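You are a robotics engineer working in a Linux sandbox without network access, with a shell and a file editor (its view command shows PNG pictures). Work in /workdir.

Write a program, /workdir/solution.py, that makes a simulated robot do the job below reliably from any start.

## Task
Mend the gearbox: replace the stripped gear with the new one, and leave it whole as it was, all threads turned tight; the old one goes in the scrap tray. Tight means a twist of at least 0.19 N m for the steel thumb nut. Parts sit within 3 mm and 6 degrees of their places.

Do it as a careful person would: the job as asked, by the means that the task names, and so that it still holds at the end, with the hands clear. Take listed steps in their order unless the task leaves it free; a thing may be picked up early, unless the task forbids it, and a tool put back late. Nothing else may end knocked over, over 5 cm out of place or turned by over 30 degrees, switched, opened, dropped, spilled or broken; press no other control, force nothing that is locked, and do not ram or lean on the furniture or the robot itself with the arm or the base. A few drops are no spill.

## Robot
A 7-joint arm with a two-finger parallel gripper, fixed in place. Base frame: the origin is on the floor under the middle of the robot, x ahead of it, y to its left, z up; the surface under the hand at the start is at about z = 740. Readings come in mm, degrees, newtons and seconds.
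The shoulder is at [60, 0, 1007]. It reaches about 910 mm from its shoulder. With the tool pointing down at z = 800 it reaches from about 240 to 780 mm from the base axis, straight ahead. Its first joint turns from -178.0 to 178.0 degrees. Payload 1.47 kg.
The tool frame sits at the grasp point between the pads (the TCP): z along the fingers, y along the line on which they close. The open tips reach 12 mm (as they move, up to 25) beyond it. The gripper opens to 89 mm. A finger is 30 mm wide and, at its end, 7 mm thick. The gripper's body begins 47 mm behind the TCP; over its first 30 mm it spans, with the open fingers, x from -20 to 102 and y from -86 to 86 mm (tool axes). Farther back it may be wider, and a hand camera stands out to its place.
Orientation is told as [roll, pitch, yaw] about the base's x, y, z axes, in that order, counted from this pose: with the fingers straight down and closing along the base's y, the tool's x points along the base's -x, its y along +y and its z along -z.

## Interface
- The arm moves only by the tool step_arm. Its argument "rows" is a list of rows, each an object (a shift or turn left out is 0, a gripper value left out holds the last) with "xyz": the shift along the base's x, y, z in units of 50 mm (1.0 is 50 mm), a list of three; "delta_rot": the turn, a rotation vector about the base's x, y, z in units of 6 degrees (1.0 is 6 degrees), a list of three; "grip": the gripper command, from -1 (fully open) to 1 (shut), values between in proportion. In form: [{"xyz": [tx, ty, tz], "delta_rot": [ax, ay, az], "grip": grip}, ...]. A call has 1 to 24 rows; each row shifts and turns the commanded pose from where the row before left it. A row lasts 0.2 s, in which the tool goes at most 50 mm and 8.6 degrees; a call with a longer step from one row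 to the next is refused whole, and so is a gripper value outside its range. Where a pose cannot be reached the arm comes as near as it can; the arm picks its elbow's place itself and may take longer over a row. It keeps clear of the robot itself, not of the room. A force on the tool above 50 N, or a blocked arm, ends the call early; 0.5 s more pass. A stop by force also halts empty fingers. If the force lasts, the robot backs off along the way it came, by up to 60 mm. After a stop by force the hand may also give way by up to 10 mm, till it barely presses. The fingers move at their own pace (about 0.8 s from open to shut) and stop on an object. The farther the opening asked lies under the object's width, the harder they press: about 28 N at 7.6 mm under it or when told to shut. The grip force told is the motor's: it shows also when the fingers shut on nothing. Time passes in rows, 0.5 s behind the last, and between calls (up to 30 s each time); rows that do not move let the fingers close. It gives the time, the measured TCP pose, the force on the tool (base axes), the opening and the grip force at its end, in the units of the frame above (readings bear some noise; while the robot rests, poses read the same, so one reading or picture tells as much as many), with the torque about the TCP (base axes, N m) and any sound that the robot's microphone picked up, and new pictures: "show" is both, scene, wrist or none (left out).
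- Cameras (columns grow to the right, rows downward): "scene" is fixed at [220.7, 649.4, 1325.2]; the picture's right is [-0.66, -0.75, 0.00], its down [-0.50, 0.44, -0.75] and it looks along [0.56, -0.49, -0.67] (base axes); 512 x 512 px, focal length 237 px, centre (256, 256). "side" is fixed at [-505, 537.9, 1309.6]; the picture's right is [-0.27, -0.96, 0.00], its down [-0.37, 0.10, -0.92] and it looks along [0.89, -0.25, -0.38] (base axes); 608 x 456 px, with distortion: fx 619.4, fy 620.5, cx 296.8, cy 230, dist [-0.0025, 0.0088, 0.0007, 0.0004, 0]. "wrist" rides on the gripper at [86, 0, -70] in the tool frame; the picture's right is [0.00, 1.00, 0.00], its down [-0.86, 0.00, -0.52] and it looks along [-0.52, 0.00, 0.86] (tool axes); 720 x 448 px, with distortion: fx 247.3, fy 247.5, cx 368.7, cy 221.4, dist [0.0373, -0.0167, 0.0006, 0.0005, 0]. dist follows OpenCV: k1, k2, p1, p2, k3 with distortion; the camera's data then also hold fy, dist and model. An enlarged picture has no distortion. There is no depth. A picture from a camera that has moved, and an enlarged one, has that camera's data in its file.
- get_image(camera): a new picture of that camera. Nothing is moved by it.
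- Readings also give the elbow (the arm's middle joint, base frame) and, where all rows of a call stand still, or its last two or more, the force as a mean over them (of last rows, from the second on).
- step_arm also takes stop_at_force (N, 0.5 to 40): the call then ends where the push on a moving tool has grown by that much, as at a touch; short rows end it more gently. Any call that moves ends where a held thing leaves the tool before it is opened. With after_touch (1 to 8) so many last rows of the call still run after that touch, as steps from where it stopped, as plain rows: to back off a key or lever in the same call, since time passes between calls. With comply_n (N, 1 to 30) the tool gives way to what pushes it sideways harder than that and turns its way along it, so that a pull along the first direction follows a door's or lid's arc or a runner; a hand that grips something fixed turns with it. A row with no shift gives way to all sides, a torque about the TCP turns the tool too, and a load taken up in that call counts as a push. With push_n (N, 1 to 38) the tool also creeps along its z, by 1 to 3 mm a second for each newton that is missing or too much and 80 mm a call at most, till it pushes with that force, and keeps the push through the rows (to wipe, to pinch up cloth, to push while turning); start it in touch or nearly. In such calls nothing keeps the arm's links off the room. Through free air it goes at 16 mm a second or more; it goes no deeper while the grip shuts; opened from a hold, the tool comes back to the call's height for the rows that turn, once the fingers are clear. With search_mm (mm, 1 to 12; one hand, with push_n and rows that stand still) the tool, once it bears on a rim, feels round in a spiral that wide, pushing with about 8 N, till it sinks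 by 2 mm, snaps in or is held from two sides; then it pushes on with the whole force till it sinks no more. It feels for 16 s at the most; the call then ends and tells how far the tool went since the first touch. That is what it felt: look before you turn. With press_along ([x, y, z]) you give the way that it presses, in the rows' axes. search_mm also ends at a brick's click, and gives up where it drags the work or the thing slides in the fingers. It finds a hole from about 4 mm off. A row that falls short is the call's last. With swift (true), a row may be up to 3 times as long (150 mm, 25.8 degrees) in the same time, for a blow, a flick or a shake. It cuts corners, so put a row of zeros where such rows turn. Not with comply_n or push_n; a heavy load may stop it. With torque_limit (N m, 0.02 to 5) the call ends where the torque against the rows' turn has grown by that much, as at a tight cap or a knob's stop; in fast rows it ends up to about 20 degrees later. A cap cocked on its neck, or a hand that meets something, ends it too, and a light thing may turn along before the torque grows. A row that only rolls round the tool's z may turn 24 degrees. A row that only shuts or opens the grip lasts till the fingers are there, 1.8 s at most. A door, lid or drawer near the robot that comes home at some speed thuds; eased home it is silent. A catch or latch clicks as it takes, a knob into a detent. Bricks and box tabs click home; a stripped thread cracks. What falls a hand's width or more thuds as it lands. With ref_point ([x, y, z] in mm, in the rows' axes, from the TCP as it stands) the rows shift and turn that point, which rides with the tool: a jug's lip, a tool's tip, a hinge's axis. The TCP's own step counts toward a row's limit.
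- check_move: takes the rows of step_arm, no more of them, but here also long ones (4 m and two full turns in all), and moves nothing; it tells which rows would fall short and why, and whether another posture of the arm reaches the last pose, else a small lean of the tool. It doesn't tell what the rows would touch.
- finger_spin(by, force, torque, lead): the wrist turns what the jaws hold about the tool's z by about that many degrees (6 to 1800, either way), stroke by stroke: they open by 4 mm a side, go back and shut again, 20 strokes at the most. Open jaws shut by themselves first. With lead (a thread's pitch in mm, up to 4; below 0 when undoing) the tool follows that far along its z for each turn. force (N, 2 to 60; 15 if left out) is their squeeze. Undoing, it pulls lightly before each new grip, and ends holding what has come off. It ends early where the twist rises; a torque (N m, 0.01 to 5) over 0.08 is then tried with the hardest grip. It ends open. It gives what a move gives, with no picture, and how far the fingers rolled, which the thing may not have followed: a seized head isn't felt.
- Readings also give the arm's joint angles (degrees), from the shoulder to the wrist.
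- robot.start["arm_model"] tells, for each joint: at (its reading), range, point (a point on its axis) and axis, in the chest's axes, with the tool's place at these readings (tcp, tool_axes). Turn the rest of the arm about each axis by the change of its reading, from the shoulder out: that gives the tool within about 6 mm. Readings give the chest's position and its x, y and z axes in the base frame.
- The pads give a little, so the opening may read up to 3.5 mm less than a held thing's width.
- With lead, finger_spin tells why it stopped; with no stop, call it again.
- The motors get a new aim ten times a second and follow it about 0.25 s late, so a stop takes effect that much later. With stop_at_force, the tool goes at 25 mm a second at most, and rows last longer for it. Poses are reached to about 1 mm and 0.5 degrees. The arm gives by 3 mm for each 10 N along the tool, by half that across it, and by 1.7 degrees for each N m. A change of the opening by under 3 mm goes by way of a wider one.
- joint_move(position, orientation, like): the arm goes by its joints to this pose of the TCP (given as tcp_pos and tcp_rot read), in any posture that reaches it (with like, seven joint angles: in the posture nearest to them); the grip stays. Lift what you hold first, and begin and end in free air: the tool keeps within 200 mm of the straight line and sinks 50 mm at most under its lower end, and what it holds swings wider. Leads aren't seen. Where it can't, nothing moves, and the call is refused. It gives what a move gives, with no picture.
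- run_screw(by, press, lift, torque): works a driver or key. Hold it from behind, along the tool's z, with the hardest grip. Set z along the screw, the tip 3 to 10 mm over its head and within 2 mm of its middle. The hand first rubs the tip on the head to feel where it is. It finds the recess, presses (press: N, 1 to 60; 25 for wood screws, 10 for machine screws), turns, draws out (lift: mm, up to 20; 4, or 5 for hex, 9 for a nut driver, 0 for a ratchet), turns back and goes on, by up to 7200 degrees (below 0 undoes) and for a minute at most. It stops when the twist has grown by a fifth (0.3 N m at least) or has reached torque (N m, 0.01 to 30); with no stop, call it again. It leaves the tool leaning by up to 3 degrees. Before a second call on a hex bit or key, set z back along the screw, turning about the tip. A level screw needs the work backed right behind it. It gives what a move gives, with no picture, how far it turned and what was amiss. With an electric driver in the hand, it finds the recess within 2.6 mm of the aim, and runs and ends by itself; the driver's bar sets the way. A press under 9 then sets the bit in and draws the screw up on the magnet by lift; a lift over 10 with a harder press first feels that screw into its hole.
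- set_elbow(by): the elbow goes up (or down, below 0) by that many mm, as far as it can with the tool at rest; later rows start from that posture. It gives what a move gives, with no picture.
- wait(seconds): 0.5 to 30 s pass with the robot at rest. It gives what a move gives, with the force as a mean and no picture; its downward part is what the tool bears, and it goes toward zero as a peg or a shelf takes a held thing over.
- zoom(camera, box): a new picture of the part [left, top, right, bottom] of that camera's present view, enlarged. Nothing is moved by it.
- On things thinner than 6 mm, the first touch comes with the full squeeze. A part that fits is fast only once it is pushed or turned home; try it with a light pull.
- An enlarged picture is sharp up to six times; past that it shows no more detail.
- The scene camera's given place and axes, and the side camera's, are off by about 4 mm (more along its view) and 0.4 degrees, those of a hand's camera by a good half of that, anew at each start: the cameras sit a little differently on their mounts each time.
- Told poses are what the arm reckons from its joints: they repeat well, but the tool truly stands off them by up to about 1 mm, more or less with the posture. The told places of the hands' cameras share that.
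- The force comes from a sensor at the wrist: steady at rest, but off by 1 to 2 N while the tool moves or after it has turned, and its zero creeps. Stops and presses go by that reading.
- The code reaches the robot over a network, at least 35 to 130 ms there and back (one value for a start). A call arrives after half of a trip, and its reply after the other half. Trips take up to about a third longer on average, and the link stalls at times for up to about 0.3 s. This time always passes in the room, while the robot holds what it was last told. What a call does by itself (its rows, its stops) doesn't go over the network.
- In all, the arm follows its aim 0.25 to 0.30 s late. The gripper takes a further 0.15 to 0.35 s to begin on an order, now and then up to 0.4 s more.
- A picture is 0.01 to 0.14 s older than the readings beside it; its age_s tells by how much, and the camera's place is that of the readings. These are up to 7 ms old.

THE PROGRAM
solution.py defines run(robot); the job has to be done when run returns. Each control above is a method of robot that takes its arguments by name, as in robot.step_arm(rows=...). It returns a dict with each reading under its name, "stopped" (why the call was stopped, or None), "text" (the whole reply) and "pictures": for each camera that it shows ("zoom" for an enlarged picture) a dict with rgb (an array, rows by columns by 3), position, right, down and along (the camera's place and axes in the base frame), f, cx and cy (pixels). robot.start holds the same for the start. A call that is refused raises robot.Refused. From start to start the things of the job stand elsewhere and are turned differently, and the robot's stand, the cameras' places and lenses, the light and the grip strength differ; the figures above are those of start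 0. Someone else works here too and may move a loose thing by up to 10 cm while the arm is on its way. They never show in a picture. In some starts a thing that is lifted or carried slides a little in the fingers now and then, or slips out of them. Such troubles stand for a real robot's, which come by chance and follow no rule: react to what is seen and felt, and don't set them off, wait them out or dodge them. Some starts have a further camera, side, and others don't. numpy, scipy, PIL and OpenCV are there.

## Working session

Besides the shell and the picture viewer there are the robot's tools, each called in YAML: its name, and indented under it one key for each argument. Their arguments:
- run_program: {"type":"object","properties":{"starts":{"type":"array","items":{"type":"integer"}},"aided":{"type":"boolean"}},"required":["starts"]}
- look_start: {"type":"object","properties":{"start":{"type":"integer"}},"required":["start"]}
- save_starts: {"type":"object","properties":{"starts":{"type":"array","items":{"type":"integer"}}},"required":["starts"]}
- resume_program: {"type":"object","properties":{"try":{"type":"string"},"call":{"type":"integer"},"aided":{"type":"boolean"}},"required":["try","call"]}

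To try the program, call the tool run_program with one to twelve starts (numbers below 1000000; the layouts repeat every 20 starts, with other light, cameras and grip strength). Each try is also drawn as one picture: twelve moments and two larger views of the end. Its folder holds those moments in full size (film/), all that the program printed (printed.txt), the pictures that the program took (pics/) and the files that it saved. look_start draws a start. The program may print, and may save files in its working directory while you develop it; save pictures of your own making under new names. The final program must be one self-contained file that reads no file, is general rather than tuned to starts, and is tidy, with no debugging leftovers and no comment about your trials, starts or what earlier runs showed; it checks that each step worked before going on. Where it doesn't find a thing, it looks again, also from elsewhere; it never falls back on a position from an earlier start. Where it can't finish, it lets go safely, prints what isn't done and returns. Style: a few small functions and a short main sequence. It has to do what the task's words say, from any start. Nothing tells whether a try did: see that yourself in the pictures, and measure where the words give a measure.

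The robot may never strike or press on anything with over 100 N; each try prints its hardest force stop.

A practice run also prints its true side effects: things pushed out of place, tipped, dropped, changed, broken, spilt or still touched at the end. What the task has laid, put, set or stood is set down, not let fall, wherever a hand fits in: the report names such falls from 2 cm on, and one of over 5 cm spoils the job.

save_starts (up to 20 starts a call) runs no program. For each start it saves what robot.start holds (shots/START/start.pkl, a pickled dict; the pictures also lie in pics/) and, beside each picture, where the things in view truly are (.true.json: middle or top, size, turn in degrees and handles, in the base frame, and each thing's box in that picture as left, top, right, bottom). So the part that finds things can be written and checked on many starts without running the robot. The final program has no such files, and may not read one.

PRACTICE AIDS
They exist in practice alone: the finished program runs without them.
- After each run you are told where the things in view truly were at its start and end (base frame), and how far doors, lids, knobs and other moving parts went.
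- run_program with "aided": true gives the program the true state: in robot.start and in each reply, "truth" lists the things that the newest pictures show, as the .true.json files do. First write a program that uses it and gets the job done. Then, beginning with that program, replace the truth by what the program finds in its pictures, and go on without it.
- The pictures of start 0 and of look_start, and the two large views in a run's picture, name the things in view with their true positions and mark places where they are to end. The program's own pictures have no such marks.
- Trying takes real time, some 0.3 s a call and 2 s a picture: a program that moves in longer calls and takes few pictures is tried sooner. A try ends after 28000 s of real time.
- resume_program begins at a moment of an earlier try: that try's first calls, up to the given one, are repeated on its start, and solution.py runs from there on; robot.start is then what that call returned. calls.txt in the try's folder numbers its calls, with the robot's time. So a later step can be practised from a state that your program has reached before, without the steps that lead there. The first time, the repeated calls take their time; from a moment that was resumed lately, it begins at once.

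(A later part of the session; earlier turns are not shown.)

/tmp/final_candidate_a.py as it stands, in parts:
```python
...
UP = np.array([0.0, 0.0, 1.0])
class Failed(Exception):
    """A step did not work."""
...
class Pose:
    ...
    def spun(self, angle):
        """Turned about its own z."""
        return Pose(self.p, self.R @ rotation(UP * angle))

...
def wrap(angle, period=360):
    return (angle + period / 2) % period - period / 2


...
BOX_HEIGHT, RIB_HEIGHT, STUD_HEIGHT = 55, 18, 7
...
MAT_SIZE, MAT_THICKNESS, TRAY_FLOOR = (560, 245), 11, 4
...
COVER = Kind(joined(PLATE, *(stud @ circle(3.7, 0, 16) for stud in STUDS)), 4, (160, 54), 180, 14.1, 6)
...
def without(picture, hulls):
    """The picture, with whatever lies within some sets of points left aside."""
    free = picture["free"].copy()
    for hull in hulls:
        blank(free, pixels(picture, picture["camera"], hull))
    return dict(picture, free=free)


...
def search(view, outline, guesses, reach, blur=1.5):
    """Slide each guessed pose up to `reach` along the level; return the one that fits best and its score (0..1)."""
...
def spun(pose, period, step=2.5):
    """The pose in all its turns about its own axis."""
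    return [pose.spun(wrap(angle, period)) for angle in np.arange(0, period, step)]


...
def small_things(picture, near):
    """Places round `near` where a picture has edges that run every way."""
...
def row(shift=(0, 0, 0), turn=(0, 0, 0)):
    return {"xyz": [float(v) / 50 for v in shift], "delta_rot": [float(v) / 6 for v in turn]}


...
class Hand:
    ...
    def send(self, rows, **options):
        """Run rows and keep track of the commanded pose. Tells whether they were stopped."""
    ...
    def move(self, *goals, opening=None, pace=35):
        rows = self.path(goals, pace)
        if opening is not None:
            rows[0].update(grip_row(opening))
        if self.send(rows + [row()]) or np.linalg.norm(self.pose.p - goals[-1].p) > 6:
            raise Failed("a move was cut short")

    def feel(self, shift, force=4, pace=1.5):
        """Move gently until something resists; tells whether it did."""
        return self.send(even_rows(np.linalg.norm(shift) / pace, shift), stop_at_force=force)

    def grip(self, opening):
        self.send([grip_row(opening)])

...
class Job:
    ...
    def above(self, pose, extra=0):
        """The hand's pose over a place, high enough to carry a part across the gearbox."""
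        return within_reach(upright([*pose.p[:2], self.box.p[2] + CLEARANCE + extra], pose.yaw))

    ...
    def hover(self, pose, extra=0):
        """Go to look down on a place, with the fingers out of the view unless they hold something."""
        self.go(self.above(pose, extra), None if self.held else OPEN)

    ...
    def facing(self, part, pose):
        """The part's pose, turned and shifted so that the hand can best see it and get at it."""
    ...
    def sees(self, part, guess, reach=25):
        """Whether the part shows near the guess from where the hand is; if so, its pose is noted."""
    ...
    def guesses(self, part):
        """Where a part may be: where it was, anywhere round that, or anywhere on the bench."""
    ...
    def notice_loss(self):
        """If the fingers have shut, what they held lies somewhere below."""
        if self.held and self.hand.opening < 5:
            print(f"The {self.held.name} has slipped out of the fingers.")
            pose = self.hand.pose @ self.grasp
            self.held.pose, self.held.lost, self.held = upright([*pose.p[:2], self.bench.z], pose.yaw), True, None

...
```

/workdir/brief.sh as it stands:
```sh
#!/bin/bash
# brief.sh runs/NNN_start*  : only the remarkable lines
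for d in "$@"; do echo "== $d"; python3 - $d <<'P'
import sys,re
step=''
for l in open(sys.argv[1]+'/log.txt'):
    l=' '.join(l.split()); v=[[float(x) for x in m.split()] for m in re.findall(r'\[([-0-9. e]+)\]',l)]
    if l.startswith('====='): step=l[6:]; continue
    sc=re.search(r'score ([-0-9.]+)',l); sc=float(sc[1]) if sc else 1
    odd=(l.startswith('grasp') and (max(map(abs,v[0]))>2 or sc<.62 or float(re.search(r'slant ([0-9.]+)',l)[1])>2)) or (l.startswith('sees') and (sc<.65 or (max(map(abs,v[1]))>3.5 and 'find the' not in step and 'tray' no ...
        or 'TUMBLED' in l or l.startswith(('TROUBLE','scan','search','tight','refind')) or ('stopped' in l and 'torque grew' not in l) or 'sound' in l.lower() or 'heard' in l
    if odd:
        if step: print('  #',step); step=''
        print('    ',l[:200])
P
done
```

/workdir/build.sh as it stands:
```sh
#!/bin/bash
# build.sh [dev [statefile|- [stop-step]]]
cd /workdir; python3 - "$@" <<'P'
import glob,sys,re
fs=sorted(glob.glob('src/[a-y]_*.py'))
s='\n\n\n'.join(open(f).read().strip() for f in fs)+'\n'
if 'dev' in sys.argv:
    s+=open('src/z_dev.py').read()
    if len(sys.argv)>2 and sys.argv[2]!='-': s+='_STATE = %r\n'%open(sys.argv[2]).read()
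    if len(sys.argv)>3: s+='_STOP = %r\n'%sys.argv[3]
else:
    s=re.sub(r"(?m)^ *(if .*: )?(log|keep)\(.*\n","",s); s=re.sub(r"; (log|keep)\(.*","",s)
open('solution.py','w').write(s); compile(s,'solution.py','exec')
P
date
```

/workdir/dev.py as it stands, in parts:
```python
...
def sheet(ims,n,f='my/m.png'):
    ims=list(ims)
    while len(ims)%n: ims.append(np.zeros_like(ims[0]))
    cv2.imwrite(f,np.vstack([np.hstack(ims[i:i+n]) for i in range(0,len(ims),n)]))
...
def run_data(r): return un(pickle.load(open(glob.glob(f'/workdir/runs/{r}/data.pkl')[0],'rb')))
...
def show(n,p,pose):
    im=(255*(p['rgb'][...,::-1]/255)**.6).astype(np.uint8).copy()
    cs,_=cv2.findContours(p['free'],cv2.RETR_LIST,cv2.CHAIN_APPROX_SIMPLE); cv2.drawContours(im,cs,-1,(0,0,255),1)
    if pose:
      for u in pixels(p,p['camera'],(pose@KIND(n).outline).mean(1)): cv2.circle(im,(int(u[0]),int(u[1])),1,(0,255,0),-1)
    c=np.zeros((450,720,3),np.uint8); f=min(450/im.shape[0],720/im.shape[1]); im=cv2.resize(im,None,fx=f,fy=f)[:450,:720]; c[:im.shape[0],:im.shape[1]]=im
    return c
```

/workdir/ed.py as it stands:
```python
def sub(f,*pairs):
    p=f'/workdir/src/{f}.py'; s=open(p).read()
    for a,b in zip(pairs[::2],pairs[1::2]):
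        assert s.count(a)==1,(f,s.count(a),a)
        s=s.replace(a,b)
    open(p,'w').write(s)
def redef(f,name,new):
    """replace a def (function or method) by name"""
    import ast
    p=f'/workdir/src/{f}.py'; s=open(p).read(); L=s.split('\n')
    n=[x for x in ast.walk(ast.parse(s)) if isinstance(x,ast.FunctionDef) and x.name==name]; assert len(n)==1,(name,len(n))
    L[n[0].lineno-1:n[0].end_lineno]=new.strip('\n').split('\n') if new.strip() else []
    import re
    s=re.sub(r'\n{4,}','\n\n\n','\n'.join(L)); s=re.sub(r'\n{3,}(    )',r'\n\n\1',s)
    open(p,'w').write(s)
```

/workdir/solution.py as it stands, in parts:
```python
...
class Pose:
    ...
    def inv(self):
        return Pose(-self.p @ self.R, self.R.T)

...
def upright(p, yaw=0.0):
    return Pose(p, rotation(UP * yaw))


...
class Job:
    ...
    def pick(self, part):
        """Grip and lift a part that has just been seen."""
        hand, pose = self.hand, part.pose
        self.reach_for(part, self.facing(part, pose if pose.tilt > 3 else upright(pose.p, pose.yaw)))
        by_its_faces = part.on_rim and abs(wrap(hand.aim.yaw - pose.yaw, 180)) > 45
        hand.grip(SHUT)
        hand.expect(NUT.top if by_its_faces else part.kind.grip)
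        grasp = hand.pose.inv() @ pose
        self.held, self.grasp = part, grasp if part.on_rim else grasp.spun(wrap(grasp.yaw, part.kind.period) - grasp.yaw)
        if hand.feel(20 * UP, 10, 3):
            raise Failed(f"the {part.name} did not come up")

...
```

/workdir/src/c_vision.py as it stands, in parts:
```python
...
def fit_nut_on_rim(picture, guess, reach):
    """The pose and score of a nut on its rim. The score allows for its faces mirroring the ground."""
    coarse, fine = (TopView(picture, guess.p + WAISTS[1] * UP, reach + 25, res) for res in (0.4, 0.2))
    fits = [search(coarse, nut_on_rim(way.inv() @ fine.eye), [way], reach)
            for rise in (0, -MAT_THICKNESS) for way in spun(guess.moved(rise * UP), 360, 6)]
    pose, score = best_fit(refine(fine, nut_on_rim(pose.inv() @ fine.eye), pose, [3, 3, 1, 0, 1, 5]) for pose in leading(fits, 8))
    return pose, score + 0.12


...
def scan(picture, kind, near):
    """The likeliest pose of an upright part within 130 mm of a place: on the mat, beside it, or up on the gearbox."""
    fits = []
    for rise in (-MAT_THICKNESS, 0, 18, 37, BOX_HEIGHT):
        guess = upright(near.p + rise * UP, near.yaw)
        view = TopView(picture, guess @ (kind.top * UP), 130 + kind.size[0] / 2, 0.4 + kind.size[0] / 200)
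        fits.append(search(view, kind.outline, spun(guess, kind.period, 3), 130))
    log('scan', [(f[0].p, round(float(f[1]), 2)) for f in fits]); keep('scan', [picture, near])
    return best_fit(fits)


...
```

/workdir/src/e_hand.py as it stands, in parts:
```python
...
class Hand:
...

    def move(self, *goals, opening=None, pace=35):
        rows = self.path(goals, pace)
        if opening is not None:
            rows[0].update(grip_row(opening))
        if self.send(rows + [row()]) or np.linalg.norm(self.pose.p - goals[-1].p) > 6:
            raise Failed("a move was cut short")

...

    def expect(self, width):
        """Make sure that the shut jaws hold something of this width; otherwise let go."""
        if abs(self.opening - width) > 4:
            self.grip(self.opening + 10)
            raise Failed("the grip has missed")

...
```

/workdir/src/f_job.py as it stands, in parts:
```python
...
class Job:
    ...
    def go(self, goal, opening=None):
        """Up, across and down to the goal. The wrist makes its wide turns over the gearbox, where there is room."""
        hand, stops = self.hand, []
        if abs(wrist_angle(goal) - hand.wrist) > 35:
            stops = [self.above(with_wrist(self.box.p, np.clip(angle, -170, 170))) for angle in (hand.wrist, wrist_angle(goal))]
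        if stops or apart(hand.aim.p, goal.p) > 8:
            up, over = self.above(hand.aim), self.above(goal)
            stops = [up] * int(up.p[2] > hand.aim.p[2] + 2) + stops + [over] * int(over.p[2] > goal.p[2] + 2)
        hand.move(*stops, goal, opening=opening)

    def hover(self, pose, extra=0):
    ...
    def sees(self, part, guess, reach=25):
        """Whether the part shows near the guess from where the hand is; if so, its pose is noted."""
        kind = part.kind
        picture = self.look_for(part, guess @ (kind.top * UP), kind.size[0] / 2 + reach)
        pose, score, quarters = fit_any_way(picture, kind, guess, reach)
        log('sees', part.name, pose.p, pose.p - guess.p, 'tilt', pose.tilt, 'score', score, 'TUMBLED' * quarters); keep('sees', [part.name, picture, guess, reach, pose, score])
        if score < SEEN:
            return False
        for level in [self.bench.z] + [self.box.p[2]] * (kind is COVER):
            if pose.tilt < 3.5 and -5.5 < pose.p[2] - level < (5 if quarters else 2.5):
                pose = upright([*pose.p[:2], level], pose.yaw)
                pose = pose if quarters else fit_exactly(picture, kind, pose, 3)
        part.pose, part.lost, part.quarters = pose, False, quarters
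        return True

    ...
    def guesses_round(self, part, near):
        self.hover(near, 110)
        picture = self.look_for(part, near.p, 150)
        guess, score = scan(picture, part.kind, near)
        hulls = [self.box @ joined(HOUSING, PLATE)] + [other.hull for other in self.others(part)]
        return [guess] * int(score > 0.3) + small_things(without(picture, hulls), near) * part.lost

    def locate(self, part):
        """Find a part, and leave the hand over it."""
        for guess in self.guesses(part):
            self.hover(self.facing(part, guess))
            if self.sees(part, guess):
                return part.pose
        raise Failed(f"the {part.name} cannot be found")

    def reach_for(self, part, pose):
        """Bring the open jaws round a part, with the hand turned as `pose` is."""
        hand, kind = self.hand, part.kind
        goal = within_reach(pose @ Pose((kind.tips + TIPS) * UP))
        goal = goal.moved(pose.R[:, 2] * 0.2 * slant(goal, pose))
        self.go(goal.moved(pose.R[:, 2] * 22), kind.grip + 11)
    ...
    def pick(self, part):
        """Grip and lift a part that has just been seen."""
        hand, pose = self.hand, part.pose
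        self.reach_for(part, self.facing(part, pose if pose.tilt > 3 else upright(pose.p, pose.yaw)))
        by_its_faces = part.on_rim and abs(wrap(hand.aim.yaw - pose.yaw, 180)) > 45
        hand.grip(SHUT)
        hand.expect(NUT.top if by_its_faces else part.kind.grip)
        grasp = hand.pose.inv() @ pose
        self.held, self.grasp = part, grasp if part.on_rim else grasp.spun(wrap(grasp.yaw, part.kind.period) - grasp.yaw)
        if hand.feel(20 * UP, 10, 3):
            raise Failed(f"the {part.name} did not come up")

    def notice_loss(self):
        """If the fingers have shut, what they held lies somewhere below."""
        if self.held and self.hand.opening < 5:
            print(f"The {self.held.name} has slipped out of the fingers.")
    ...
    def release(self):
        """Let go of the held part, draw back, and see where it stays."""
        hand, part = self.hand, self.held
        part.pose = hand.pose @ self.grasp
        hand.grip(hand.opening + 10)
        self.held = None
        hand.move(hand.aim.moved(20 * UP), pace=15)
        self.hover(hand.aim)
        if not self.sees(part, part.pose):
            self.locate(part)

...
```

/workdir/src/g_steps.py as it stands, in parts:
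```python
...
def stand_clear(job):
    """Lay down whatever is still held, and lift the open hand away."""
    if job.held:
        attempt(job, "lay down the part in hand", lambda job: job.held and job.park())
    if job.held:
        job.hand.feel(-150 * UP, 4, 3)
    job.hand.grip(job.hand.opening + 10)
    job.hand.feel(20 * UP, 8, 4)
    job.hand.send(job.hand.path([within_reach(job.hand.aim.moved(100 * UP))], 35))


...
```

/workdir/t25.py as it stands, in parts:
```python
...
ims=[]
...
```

run_program:
  starts: [9,3]

```text
start 9: the program ran to its end; ended at 651 s after 350 calls; force stops 5, the hardest at 70 N; side effects: none; picture: runs/019_start9/film.png
truly, at the start (base frame, mm): gearbox housing middle [382.0, -31.0, 784.0], turned -81.0 degrees; brass pinion middle [369.0, 12.0, 796.0], turned -81.0 degrees; large gear middle [381.0, -64.0, 796.0], turned -81.0 degrees; new gear middle [490.0, -102.0, 759.0], turned 175.0 degrees; gear cover middle [376.0, -32.0, 815.0], turned -81.0 degrees; steel thumb nut middle [365.0, 37.0, 817.0], turned -81.0 degrees; steel thumb nut middle [387.0, -100.0, 817.0], turned -81.0 degrees; stripped gear middle [375.0, -20.0, 796.0], turned -81.0 degrees; scrap top [444.0, 145.0, 755.0], turned -84.0 degrees; brown work mat middle [411.0, -65.0, 745.0], turned -84.0 degrees; scrap tray middle [444.0, 145.0, 765.0], turned -84.0 degrees; gearbox leaflet middle [741.0, 3.0, 873.0], turned -103.0 degrees
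truly, at the end (base frame, mm): gearbox housing middle [417.0, -168.0, 784.0], turned -81.0 degrees; brass pinion middle [404.0, -126.0, 796.0], turned -80.0 degrees; large gear middle [417.0, -202.0, 796.0], turned -80.0 degrees; new gear middle [410.0, -158.0, 796.0], turned -9.0 degrees; gear cover middle [412.0, -168.0, 815.0], turned 99.0 degrees; steel thumb nut middle [414.0, -166.0, 831.0], turned -139.0 degrees; steel thumb nut middle [423.0, -237.0, 817.0], turned -125.0 degrees; stripped gear middle [444.0, 145.0, 763.0], turned -64.0 degrees; scrap top [444.0, 145.0, 755.0], turned -84.0 degrees; brown work mat middle [412.0, -65.0, 745.0], turned -84.0 degrees; scrap tray middle [444.0, 145.0, 765.0], turned -84.0 degrees; gearbox leaflet middle [741.0, 3.0, 873.0], turned -103.0 degrees; folded blue t-shirt middle [620.0, -528.0, 771.0], turned -89.0 degrees; folded blue t-shirt middle [629.0, -523.0, 750.0], turned -91.0 degrees
fit the new gear: a move was cut short
The new gear has slipped out of the fingers.
fit the cover: a move was cut short
The cover has slipped out of the fingers.
start the second nut: the grip has missed
start the second nut: a move was cut short
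The thumb nut has slipped out of the fingers.
start the second nut: a move was cut short
start the second nut: something is in the way of the thumb nut
start the second nut: the thumb nut did not come up
lay down the part in hand: a move was cut short
lay down the part in hand: a move was cut short
lay down the part in hand: a move was cut short
lay down the part in hand: a move was cut short
lay down the part in hand: a move was cut short
Not done: start the second nut; tighten the second nut

start 3: the program ran to its end; ended at 241 s after 117 calls; force stops 0; side effects: none; picture: runs/019_start3/film.png
truly, at the start (base frame, mm): gearbox housing middle [447.0, 269.0, 784.0], turned -73.0 degrees; brass pinion middle [429.0, 310.0, 796.0], turned -73.0 degrees; large gear middle [451.0, 236.0, 796.0], turned -73.0 degrees; new gear middle [530.0, 138.0, 759.0], turned 15.0 degrees; gear cover middle [442.0, 267.0, 815.0], turned -73.0 degrees; steel thumb nut middle [422.0, 334.0, 817.0], turned -73.0 degrees; steel thumb nut middle [462.0, 201.0, 817.0], turned -73.0 degrees; stripped gear middle [439.0, 279.0, 796.0], turned -73.0 degrees; scrap top [351.0, 432.0, 755.0], turned -46.0 degrees; scrap tray middle [351.0, 432.0, 765.0], turned -46.0 degrees; brown work mat middle [453.0, 246.0, 745.0], turned -46.0 degrees
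truly, at the end (base frame, mm): gearbox housing middle [447.0, 269.0, 784.0], turned -73.0 degrees; brass pinion middle [429.0, 310.0, 796.0], turned -73.0 degrees; large gear middle [451.0, 236.0, 796.0], turned -73.0 degrees; new gear middle [535.0, 133.0, 759.0], turned 17.0 degrees; gear cover middle [543.0, 197.0, 761.0], turned -98.0 degrees; steel thumb nut middle [340.0, 291.0, 758.0], turned 47.0 degrees; steel thumb nut middle [565.0, 211.0, 758.0], turned 49.0 degrees; stripped gear middle [439.0, 279.0, 796.0], turned -73.0 degrees; scrap top [351.0, 432.0, 755.0], turned -46.0 degrees; brown work mat middle [453.0, 246.0, 745.0], turned -46.0 degrees; gearbox leaflet middle [684.0, 448.0, 873.0], turned -62.0 degrees; scrap tray middle [351.0, 432.0, 765.0], turned -46.0 degrees
take off the cover: a move was cut short
The cover has slipped out of the fingers.
take off the cover: the grip has missed
take off the cover: the grip has missed
take off the cover: the grip has missed
take off the cover: the grip has missed
Not done: take off the cover; lay the stripped gear in the scrap tray; fit the new gear; fit the cover; start the first nut; tighten the first nut; start the second nut; tighten the second nut
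```

```bash
cd /workdir && ./brief.sh runs/019_start*
```

```text
== runs/019_start3
  # take off the cover after call 82
     TROUBLE injected drop cover [106.86 50.37 65.9 ]
     TROUBLE a move was cut short
     sees cover [542.94 196.01 763.37] [22.17 16.56 12.97] tilt 2.7 score 0.83
     TROUBLE the grip has missed
     TROUBLE the grip has missed
     TROUBLE the grip has missed
     TROUBLE the grip has missed
== runs/019_start9
  # fit the new gear after call 114
     TROUBLE injected drop new gear [ 0.06 0.77 65.6 ]
     TROUBLE a move was cut short
     sees new gear [352.84 -48.02 747.44] [-22.06 -16.77 -2.46] tilt 2.75 score 0.15
     scan [(array([362.22, -61.04, 738.9 ]), 0.27), (array([362.84, -56.62, 749.9 ]), 0.29), (array([369.18, -50.94, 767.9 ]), 0.32), (array([372.99, -43.98, 786.9 ]), 0.37), (array([375.53, -37.62, 804.9 
     sees new gear [374.54 -36.34 800.02] [-0.99 1.28 -4.88] tilt 14.22 score 0.9
     155 t301 373.6 -19.8 821.0 | -0.1 0.2 104.5 F 0.2 0.2 0.0 Mz 0.0 w 13.2 28 q7 34 push_n=6 search=3 the tool went since the first touch: [-0.4, 0.6, -16.6] stopped in row 3: it sank and bears again, or
     search [ 0.02 0.9 -0.1 ]
  # fit the cover after call 159
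     TROUBLE injected drop cover [-123.43 -9.51 66. ]
     TROUBLE a move was cut short
     sees cover [ 391.7 -144.23 737.8 ] [-12.1 7.37 -12.1 ] tilt 46.7 score 0.46
     scan [(array([ 414.6 , -198.41, 738.9 ]), 0.59), (array([ 414.6 , -191.21, 749.9 ]), 0.62), (array([ 413.4 , -185.21, 767.9 ]), 0.63), (array([379.8 , -31.61, 786.9 ]), 0.57), (array([ 412.2 , -180.41
     sees cover [ 414.23 -188.79 761.54] [ 0.83 -3.59 -6.36] tilt 22.31 score 0.91
     200 t398 374.8 -31.1 835.2 | -1.0 0.2 100.0 F -0.2 -0.4 -0.2 Mz -0.1 w 14.0 28 q7 36 push_n=6 search=3 the tool went since the first touch: [-1.1, 1.1, 0.2] stopped in row 3: it sank and bears again, 
     search [-0.66 1.25 -0.2 ]
  # tighten the first nut after call 220
     tight 0.28 peak 0.31 steps 27 idle 0.0
  # start the second nut after call 276
     TROUBLE the grip has missed
     sees thumb nut [330.6 108.03 738.9 ] [ -5.87 -11.12 -11. ] tilt 0.01 score 0.16 TUMBLED
     scan [(array([344.34, 167.97, 738.9 ]), 0.99), (array([344.86, 169.55, 749.9 ]), 0.99), (array([344.86, 171.65, 767.9 ]), 0.99), (array([345.39, 173.75, 786.9 ]), 0.86), (array([344.34, 175.85, 804.9 
     sees thumb nut [344.88 168.46 755.01] [ 0.01 -3.18 -12.89] tilt 11.71 score 0.72 TUMBLEDTUMBLED
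     sees thumb nut [344.35 169.34 749.96] [-0.52 0.87 -5.05] tilt 0.56 score 0.93
     TROUBLE injected drop thumb nut [ 0.33 0.11 66.1 ]
     TROUBLE a move was cut short
     sees thumb nut [380.65 -42.5 749.88] [ 5.19 -11.38 -0.02] tilt 2.01 score 0.63 TUMBLED
     303 t569 386.5 -50.8 834.0 | -0.7 0.0 -81.3 F -1.9 -0.1 4.0 Mz -0.01 w 34.8 0 q7 -110 stops so far: 1, the hardest at 70 N stopped in row 5: the force on the tool passed its limit at 70 N (the reading
     TROUBLE a move was cut short
     sees thumb nut [390.24 -41.03 739.05] [ 9.58 1.47 -10.85] tilt 0.16 score 0.48 TUMBLED
     scan [(array([346. , 39.92, 738.9 ]), 0.4), (array([349.15, 39.4 , 749.9 ]), 0.39), (array([362.28, -13.1 , 767.9 ]), 0.37), (array([365.43, -39.88, 786.9 ]), 0.55), (array([371.73, -35.15, 804.9 ]), 
     sees thumb nut [369.04 -13. 794.11] [ -2.69 22.15 -10.79] tilt 0.18 score 0.42 TUMBLED
     scan [(array([364.38, -37.78, 738.9 ]), 0.4), (array([363.33, 1.07, 749.9 ]), 0.38), (array([367.53, -5.75, 767.9 ]), 0.42), (array([369.1 , -14.15, 786.9 ]), 0.61), (array([372.78, -22.55, 804.9 ]), 
     sees thumb nut [352.33 -22.52 793.84] [-20.45 0.03 -11.06] tilt 0.36 score 0.41 TUMBLED
     refind [-1.16 -0.85 3.04] 0.09 0.7
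     sees thumb nut [ 370.37 -117.53 738.94] [ 20.28 1.64 -10.96] tilt 0.02 score 0.57 TUMBLED
     TROUBLE something is in the way of the thumb nut
     sees thumb nut [ 344.17 -101.59 727.95] [-26.2 15.93 -10.99] tilt 0.11 score 0.37 TUMBLED
     scan [(array([351.47, -13.58, 738.9 ]), 0.38), (array([354.62, -15.15, 749.9 ]), 0.38), (array([358.3 , -17.25, 767.9 ]), 0.47), (array([365.12, -21.45, 786.9 ]), 0.76), (array([370.37, -24.6 , 804.9 
     sees thumb nut [381.87 -43.02 804.78] [ 11.5 -18.42 -0.12] tilt 0.14 score 0.38 TUMBLED
     scan [(array([373. , -15.68, 738.9 ]), 0.32), (array([368.27, 12.15, 749.9 ]), 0.35), (array([381.4 , -38.78, 767.9 ]), 0.35), (array([381.4, -49.8, 786.9]), 0.38), (array([380.87, -60.3 , 804.9 ]), 0
     sees thumb nut [380.04 -47.77 804.75] [-0.83 12.53 -0.15] tilt 1.63 score 0.62 TUMBLED
     TROUBLE the thumb nut did not come up
  # lay down the part in hand after call 341
     TROUBLE a move was cut short
     343 t643 414.6 -190.1 835.8 | 1.2 -0.6 98.0 F -1.2 -0.8 -10.1 Mz 0.11 w 14.0 28 q7 55 stops so far: 2, the hardest at 70 N stopped in row 6: the force on the tool passed its limit at 50 N (the reading
     TROUBLE a move was cut short
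     344 t644 415.4 -191.7 835.7 | 1.5 -0.4 98.5 F -3.2 -2.8 -7.6 Mz 0.22 w 14.0 28 q7 55 stops so far: 3, the hardest at 70 N stopped in row 2: the force on the tool passed its limit at 59 N (the readings
     TROUBLE a move was cut short
     345 t645 416.7 -192.3 835.5 | 2.0 -0.6 99.0 F -4.3 1.1 -4.7 Mz 0.11 w 14.0 28 q7 55 stops so far: 4, the hardest at 70 N stopped in row 2: the force on the tool passed its limit at 57 N (the readings 
     TROUBLE a move was cut short
     346 t646 417.2 -193.3 835.2 | 2.0 -0.7 99.4 F -4.0 3.2 -4.8 Mz 0.27 w 14.0 28 q7 55 stops so far: 5, the hardest at 70 N stopped in row 2: the force on the tool passed its limit at 58 N (the readings 
     TROUBLE a move was cut short
```

View /workdir/runs/019_start9/film.png

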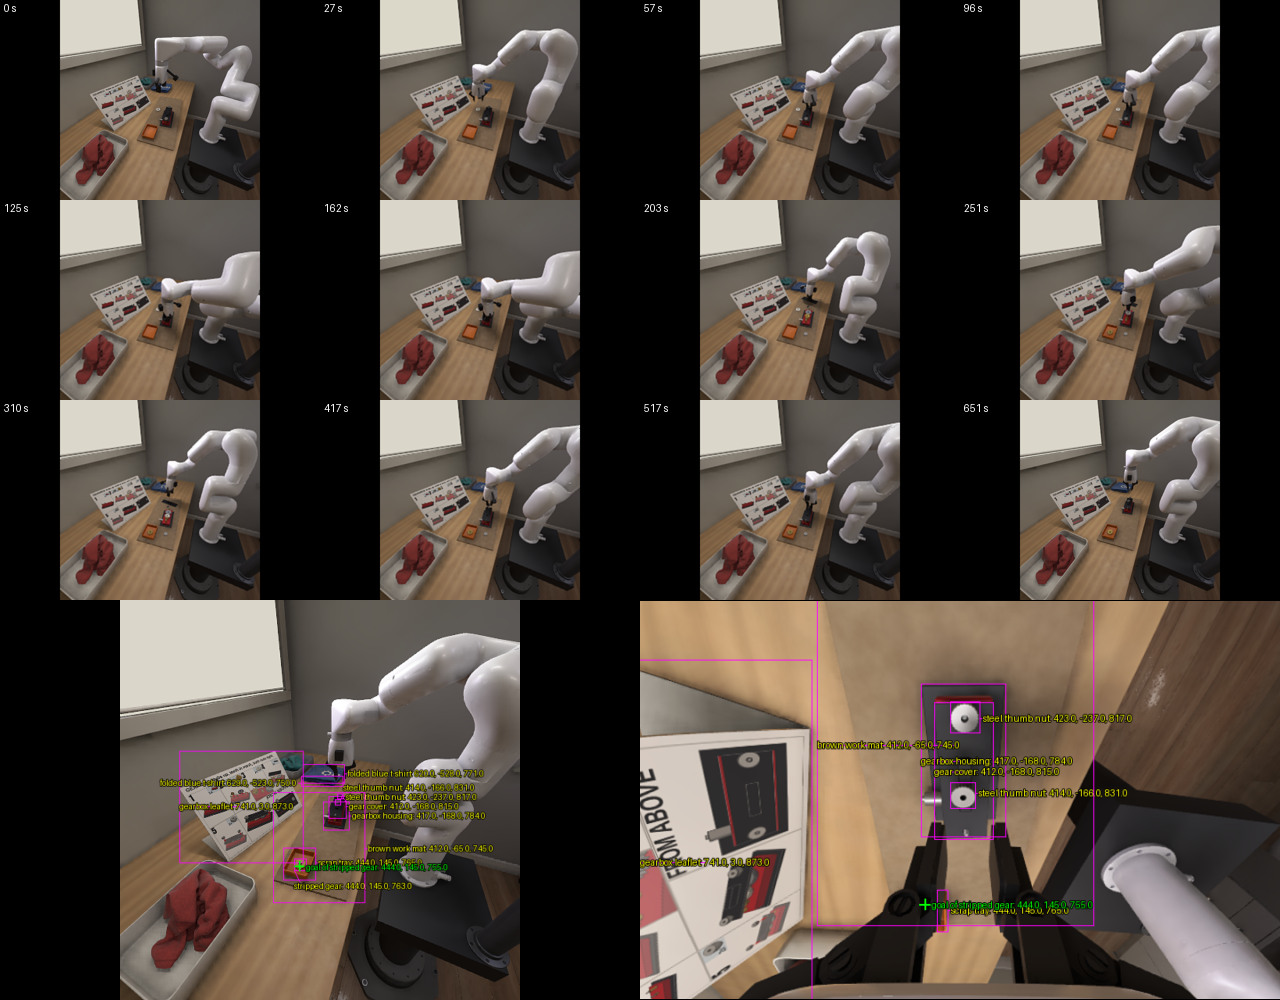

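View /workdir/runs/019_start3/film.png

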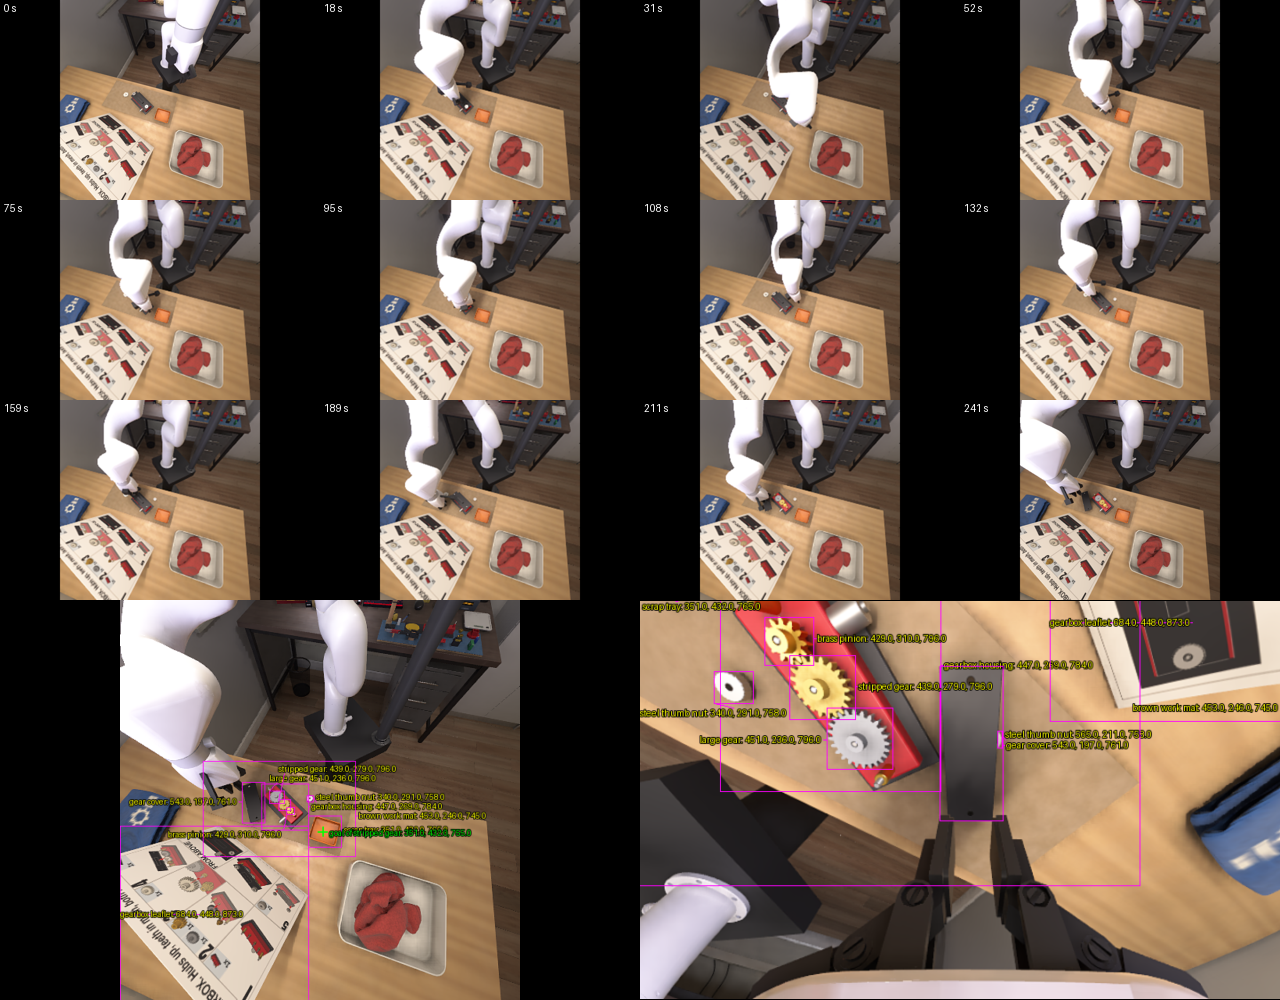

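```bash
cd /workdir && cat dev.py ld.py; for f in t24.py t25.py t26.py; do echo "## $f"; cat $f; done; ls runs
```

```text
import pickle, json, glob, time
for f in ['a_geom','b_parts','c_vision','d_find','e_hand']:
    try: src=open(f'/workdir/src/{f}.py').read()
    except FileNotFoundError: continue
    exec(compile(src,f,'exec'))
np.set_printoptions(precision=2,suppress=True,linewidth=160)
def load(f):
    c = json.load(open(f.replace('.png', '.json'))); c = {k: (np.array(v, float) if isinstance(v, list) else v) for k, v in c.items()}
    c['rgb'] = cv2.imread(f)[..., ::-1].copy(); return c
def draw(view, *outs, size=400):
    im=np.clip(view.rgb,0,255).astype(np.uint8)[...,::-1]*np.maximum(view.seen[...,None],0); k=size/len(im)
    im=cv2.resize(im,(size,size),interpolation=cv2.INTER_CUBIC if k>1 else cv2.INTER_AREA)
    for o in outs:
        for a,b in (view.project(o)+.5)*k-.5: cv2.circle(im,tuple(int(x) for x in np.rint((a+b)/2)),0,(0,255,0),1)
    return im
def sheet(ims,n,f='my/m.png'):
    ims=list(ims)
    while len(ims)%n: ims.append(np.zeros_like(ims[0]))
    cv2.imwrite(f,np.vstack([np.hstack(ims[i:i+n]) for i in range(0,len(ims),n)]))
S5=[0,1,2,3,4,5,6,7,8,13,17,19]
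def data(s): return pickle.load(open(f'runs/005_start{s}/data.pkl','rb'))
def un(x):
    if isinstance(x,dict) and x.get('_cls')=='Pose': return Pose(x['p'],x['R'])
    if isinstance(x,dict): return {k:un(v) for k,v in x.items()}
    if isinstance(x,list): return [un(v) for v in x]
    return x
def run_data(r): return un(pickle.load(open(glob.glob(f'/workdir/runs/{r}/data.pkl')[0],'rb')))
def log(*a): print('   ',*a)
def keep(*a): pass
KIND=lambda n:{'c':COVER,'t':NUT}.get(n[0],TRAY if 'tray' in n else GEAR)
def show(n,p,pose):
    im=(255*(p['rgb'][...,::-1]/255)**.6).astype(np.uint8).copy()
    cs,_=cv2.findContours(p['free'],cv2.RETR_LIST,cv2.CHAIN_APPROX_SIMPLE); cv2.drawContours(im,cs,-1,(0,0,255),1)
    if pose:
      for u in pixels(p,p['camera'],(pose@KIND(n).outline).mean(1)): cv2.circle(im,(int(u[0]),int(u[1])),1,(0,255,0),-1)
    c=np.zeros((450,720,3),np.uint8); f=min(450/im.shape[0],720/im.shape[1]); im=cv2.resize(im,None,fx=f,fy=f)[:450,:720]; c[:im.shape[0],:im.shape[1]]=im
    return c
import runpy, io, zlib, base64, pickle, types
G={}
def load_state(run, n):
    exec(open('solution.py').read(), G); G['log']=lambda *a: print(*a)
    u=pickle.Unpickler(io.BytesIO(zlib.decompress(base64.b64decode(open(f'runs/{run}/state_{n}.txt').read())))); u.persistent_load=lambda n: None if n=='robot' else G[n]
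    return u.load()[0]
## t24.py
exec(open('dev.py').read())
for s in (8,10):
    D=run_data(f'013_start{s}')
    for n,p,g,r,pose,sc in [x for x in D['sees'] if x[0][0]=='t'][:3]:
        q,sc=fit_tumbled(p,g.at_height(750.5),50,1); print(s,q.p,q.yaw,sc)
## t25.py
exec(open('dev.py').read())
ims=[]
V=run_data('015_start8')['views']+[(x[1],Pose([342,320,750.3])) for x in [x for x in run_data('013_start10')['sees'] if x[0][0]=='t'][2:4]]
for p,g in V:
    t0=time.time(); q,sc=fit_nut_on_rim(p,g,25); t0=time.time()-t0
    v=TopView(p,g.p+12*UP,22,.1); im=draw(v,size=260)
    for u in v.project((q@nut_on_rim(q.inv()@v.eye)).mean(1))*260/440: cv2.circle(im,(int(u[0]),int(u[1])),1,(0,255,0),-1)
    cv2.putText(im,'%.2f y%.0f %.0f %.0f %.0f %.1fs'%(sc,q.yaw,*q.p,t0),(5,20),0,.5,(0,255,255),1); print(round(float(sc),2),round(q.yaw),q.p,round(t0,1))
#sheet(ims,6)
## t26.py
exec(open('dev.py').read())
ims=[]
for s in (9,26):
    for n,p,g,r,pose,sc in [x for x in run_data(f'018_start{s}')['sees'] if 'tray' in x[0]][:2]: ims.append(cv2.resize(show(n,p,pose),(560,350)))
sheet(ims,2)
002_start9
003_start9
004_start9
005_start0
005_start1
005_start13
005_start17
005_start19
005_start2
005_start3
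005_start4
005_start5
005_start6
005_start7
005_start8
006_start3
007_start3
008_start3
008_start6
008_start7
009_start0
009_start1
009_start2
009_start3
009_start4
009_start9
010_start0
010_start3
010_start6
010_start7
011_start0
012_start10
012_start11
012_start12
012_start13
012_start14
012_start15
012_start16
012_start17
012_start18
012_start19
012_start5
012_start8
013_start1
013_start10
013_start13
013_start17
013_start2
013_start4
013_start8
013_start9
014_start20
014_start21
014_start22
014_start23
014_start24
014_start26
014_start27
014_start29
015_start8
016_start8
017_start0
017_start11
017_start15
017_start26
017_start3
017_start5
017_start6
017_start9
018_start26
018_start9
019_start3
019_start9
```

```bash
cd /workdir && python3 t25.py; cat > t28.py <<'P'
exec(open('dev.py').read())
D=run_data('019_start9'); ims=[]
S=[x for x in D['sees'] if x[0][0]=='t'][-11:]
for n,p,g,r,pose,sc in S:
    im=cv2.resize(show(n,p,pose),(420,262)); cv2.putText(im,'%.2f z%.0f'%(sc,pose.p[2]),(5,20),0,.5,(0,255,255),1); ims.append(im)
sheet(ims,3)
P
python3 t28.py
```

```text
0.81 162 [558.89 322.15 750.69] 1.9
0.82 163 [558.93 322.07 750.47] 1.9
0.79 162 [559.24 322.2  750.36] 2.0
0.8 162 [559.36 321.96 750.57] 2.1
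0.72 162 [559.38 322.29 750.73] 2.1
0.74 165 [560.34 322.22 750.24] 2.1
0.7 159 [559.93 324.28 750.31] 2.1
0.65 162 [559.64 322.53 751.37] 1.9
0.72 162 [559.56 322.12 751.16] 1.9
0.71 162 [559.57 322.14 751.19] 2.0
0.74 163 [559.55 321.98 751.04] 2.0
0.73 162 [559.44 321.81 751.29] 1.9
0.69 162 [559.39 321.53 751.43] 1.9
0.54 162 [559.43 322.59 751.37] 1.9
0.71 163 [559.45 323.83 751.24] 1.9
0.73 162 [559.01 321.79 750.95] 2.0
0.77 63 [343.21 319.46 750.46] 1.9
0.65 63 [341.52 320.07 750.69] 1.9
```

View /workdir/my/m.png

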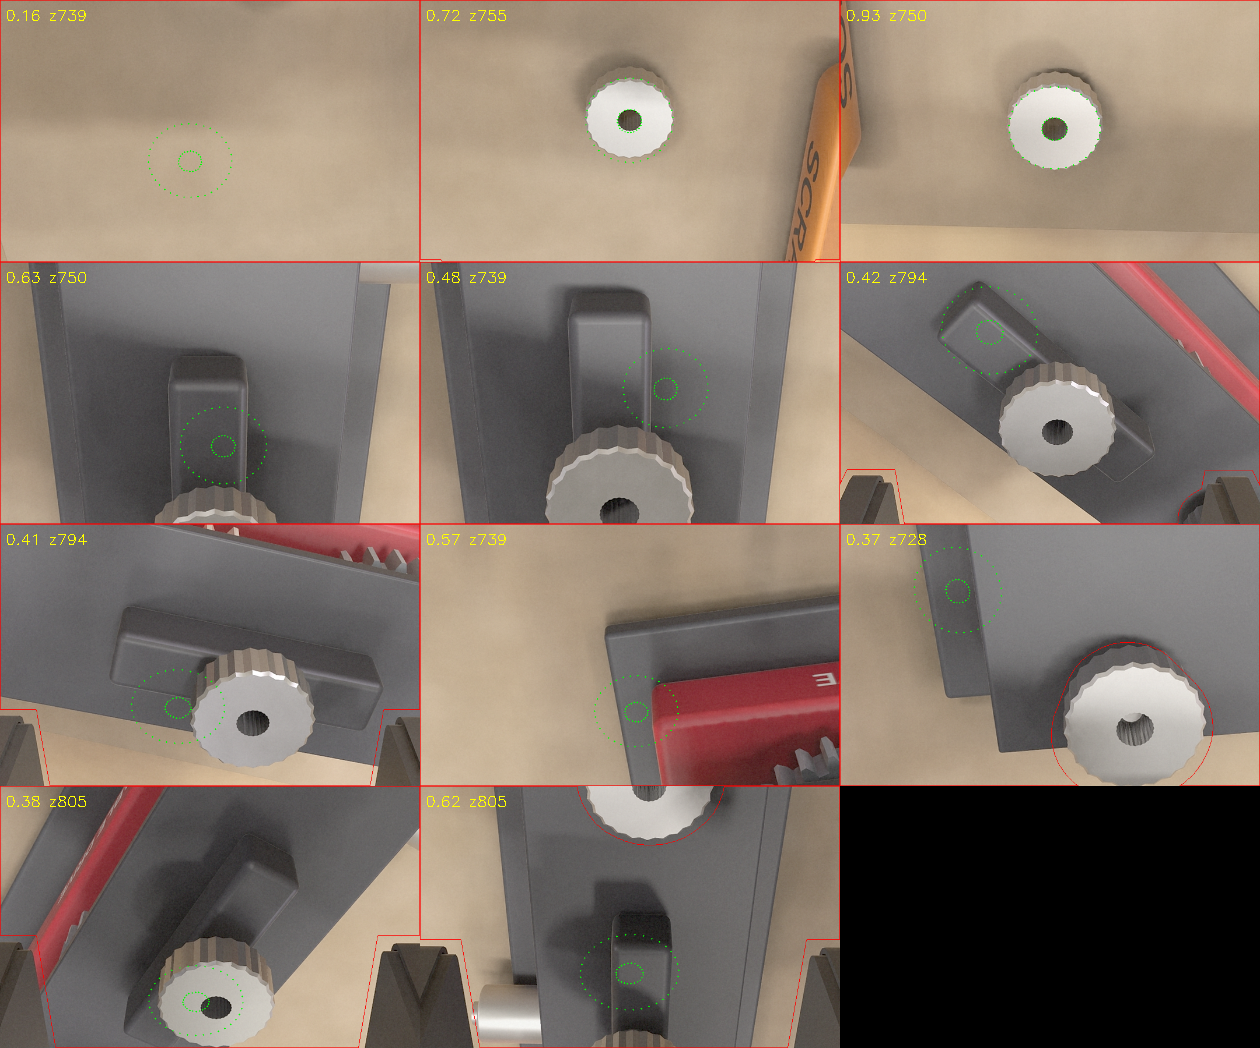

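```bash
cd /workdir && python3 - <<'P'
from ed import *
sub('c_vision', "    return pose, score + 0.12\n", "    return pose, score + 0.12 * (score > 0.52)\n",
    "The score allows for its faces mirroring the ground.", "A fair score is raised, since its faces mirror the ground.",
    "for rise in (-MAT_THICKNESS, 0, 18, 37, BOX_HEIGHT):", "for rise in (-MAT_THICKNESS, 0, 18, 37, BOX_HEIGHT, BOX_HEIGHT + RIB_HEIGHT):",
    "        fits.append(search(view, kind.outline, spun(guess, kind.period, 3), 130))\n",
    "        pose, score = search(view, kind.outline, spun(guess, kind.period, 3), 130)\n        fits.append((pose, score + 0.02 * (rise == 0)))\n")
sub('e_hand', "def move(self, *goals, opening=None, pace=35):", "def move(self, *goals, opening=None, pace=35, **options):",
    "if self.send(rows + [row()]) or np", "if self.send(rows + [row()], **options) or np")
sub('f_job', '"""Up, across and down to the goal.', '"""Up, across and gently down to the goal.',
"        hand.move(*stops, goal, opening=opening)\n",
"""        if goal.p[2] > self.above(goal).p[2] - 10:
            hand.move(*stops, goal, opening=opening)
        else:
            hand.move(*stops or [hand.aim], opening=opening)
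            hand.move(goal, pace=10, stop_at_force=10)
""",
"small_things(without(picture, hulls), near) * part.lost", "small_things(without(picture, hulls), near)",
'''        if hand.feel(20 * UP, 10, 3):
            raise Failed(f"the {part.name} did not come up")
''', '''        if hand.feel(20 * UP, 10, 3):
            self.notice_loss()
            self.held = None
            hand.let_go()
            raise Failed(f"the {part.name} did not come up")
''',
"        hand.grip(hand.opening + 10)\n        self.held = None\n        hand.move", "        hand.let_go()\n        self.held = None\n        hand.move")
redef('f_job','locate','''
    def locate(self, part):
        """Find a part, and leave the hand over it. What shows at an unexpected height is looked at again."""
        for guess in self.guesses(part):
            for _ in range(3):
                self.hover(self.facing(part, guess))
                if not self.sees(part, guess):
                    break
                if abs(part.pose.p[2] - guess.p[2]) < 6:
                    return part.pose
                guess = part.pose
        raise Failed(f"the {part.name} cannot be found")
''')
sub('e_hand', '''    def expect(self, width):''', '''    def let_go(self):
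        self.grip(self.opening + 10)

    def expect(self, width):''', "            self.grip(self.opening + 10)\n            raise", "            self.let_go()\n            raise")
sub('g_steps', "job.hand.grip(job.hand.opening + 10)", "job.hand.let_go()")
P
grep -n "injected" -B3 -A3 runs/019_start9/log.txt | tail -12; ls runs/019_start9/state*; cat xres.py
```

```text
193:    TROUBLE injected drop cover [-123.43   -9.51   66.  ]
194-    TROUBLE a move was cut short
195-170 t322 404.0 -151.9 870.8 | -0.2 0.0 -178.3 F 0.0 0.1 -0.3 Mz 0.0 w 59.6 0 q7 -38
196-    sees cover [ 391.7  -144.23  737.8 ] [-12.1    7.37 -12.1 ] tilt 46.7 score 0.46 
--
344-298 t557 344.6 169.4 797.2 | -0.1 0.2 97.6 F -0.1 0.1 -0.5 Mz 0.0 w 24.8 27 q7 78 stop_a=10
345-299 t562 375.1 -31.0 871.0 | 0.0 0.1 -66.4 F -0.1 0.1 -0.2 Mz 0.0 w 32.5 0 q7 -124
346-300 t564 375.1 -31.0 871.0 | 0.0 0.1 -66.5 F 0.2 0.0 -0.3 Mz 0.0 w 0.0 23 q7 -124
347:    TROUBLE injected drop thumb nut [ 0.33  0.11 66.1 ]
348-    TROUBLE a move was cut short
349-301 t565 377.1 -39.5 870.9 | 0.0 0.1 -81.3 F 0.0 -0.1 -0.3 Mz 0.0 w 60.0 0 q7 -111
350-    sees thumb nut [380.65 -42.5  749.88] [  5.19 -11.38  -0.02] tilt 2.01 score 0.63 TUMBLED
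runs/019_start9/state_0.txt
runs/019_start9/state_114.txt
runs/019_start9/state_159.txt
runs/019_start9/state_20.txt
runs/019_start9/state_204.txt
runs/019_start9/state_22.txt
runs/019_start9/state_220.txt
runs/019_start9/state_24.txt
runs/019_start9/state_276.txt
runs/019_start9/state_341.txt
runs/019_start9/state_53.txt
runs/019_start9/state_82.txt
runs/019_start9/state_96.txt

def _resume(job):
    hand = job.hand; hand.now = hand.robot.start; hand.aim = hand.pose
    for p in (*job.nuts, job.cover, job.tray, job.old, job.new): p.lost, p.quarters = False, 0
    job.held, job.grasp = job.nuts[0], pitched_grip(0, 0).inv()
    job.held.pose, job.held.lost, job.held = upright([*hand.pose.p[:2], job.bench.z]), True, None
STEPS = [("take off the first nut", _resume), ("again", lambda job: take_off_nut(job, 0))]
```

```bash
cd /workdir && python3 - <<'P'
from ed import *
sub('f_job', '''            self.notice_loss()
            self.held = None
            hand.let_go()
''', '''            hand.feel((pose @ grasp.inv()).p - hand.aim.p)
            hand.let_go()
            self.held = None
''', '"""Grip and lift a part that has just been seen."""', '"""Grip and lift a part that has just been seen. What resists is put back."""')
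P
cat > xres.py <<'P'

_attempt3 = attempt
def attempt(job, name, step):
    global _LOST
    if _LOST:
        hand = job.hand; hand.now = hand.robot.start; hand.aim = hand.pose
        p = eval('job.' + _LOST); _LOST = None
        p.pose, p.lost, job.held = upright([*hand.pose.p[:2], job.bench.z], hand.pose.yaw), True, None
    return _attempt3(job, name, step)
P
./build.sh dev runs/019_start9/state_276.txt && cat xres.py >> solution.py && echo "_LOST='nuts[1]'" >> solution.py; sed -n 299,302p runs/019_start9/calls.txt | cut -c1-150
```

```text
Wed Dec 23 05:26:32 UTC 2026
299 562.3 s step_arm
300 563.6 s step_arm
301 564.8 s step_arm
302 564.9 s zoom
```

resume_program:
  try: "019_start9"
  call: 300

```text
start 9: the program ran to its end; ended at 704 s after 75 calls; force stops 0; side effects: none; picture: runs/020_start9/film.png
truly, at the start (base frame, mm): gearbox housing middle [382.0, -31.0, 784.0], turned -81.0 degrees; brass pinion middle [369.0, 12.0, 796.0], turned -81.0 degrees; large gear middle [381.0, -64.0, 796.0], turned -81.0 degrees; new gear middle [490.0, -102.0, 759.0], turned 175.0 degrees; gear cover middle [376.0, -32.0, 815.0], turned -81.0 degrees; steel thumb nut middle [365.0, 37.0, 817.0], turned -81.0 degrees; steel thumb nut middle [387.0, -100.0, 817.0], turned -81.0 degrees; stripped gear middle [375.0, -20.0, 796.0], turned -81.0 degrees; scrap top [444.0, 145.0, 755.0], turned -84.0 degrees; brown work mat middle [411.0, -65.0, 745.0], turned -84.0 degrees; scrap tray middle [444.0, 145.0, 765.0], turned -84.0 degrees; gearbox leaflet middle [741.0, 3.0, 873.0], turned -103.0 degrees
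truly, at the end (base frame, mm): gearbox housing middle [380.0, -30.0, 784.0], turned -81.0 degrees; brass pinion middle [367.0, 12.0, 796.0], turned -81.0 degrees; large gear middle [379.0, -64.0, 796.0], turned -80.0 degrees; new gear middle [372.0, -20.0, 796.0], turned -9.0 degrees; gear cover middle [374.0, -31.0, 815.0], turned 100.0 degrees; steel thumb nut middle [363.0, 37.0, 817.0], turned -114.0 degrees; steel thumb nut middle [385.0, -99.0, 817.0], turned -126.0 degrees; stripped gear middle [445.0, 145.0, 763.0], turned -64.0 degrees; scrap top [444.0, 145.0, 755.0], turned -84.0 degrees; scrap tray middle [444.0, 145.0, 765.0], turned -84.0 degrees; brown work mat middle [412.0, -65.0, 745.0], turned -84.0 degrees; gearbox leaflet middle [741.0, 3.0, 873.0], turned -103.0 degrees
The gearbox is mended.
```

```bash
cd /workdir && ./brief.sh runs/020_start9 | cut -c1-160 && python3 - <<'P'
from ed import *
sub('f_job', '''        part.pose, part.lost, part.quarters = pose, False, quarters
''', '''        if kind is COVER and abs(wrap(pose.yaw - part.pose.yaw)) > 90:
            pose = pose.spun(180)
        part.pose, part.lost, part.quarters = pose, False, quarters
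''')
P
./build.sh dev
```

```text
== runs/020_start9
  # start the second nut after call 276
     sees thumb nut [380.47 -42.21 750. ] [ 5.27 -11.01 0.1 ] tilt 2.08 score 0.48 TUMBLED
     scan [(array([356.82, -23.85, 738.9 ]), 0.38), (array([359.45, -21.75, 749.9 ]), 0.38), (array([364.17, -49.05, 767.9 ]), 0.37), (array([367.32, -42.75, 78
  # tighten the second nut after call 312
     tight 0.3 peak 0.38 steps 7 idle 0.01
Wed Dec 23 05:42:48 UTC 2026
```

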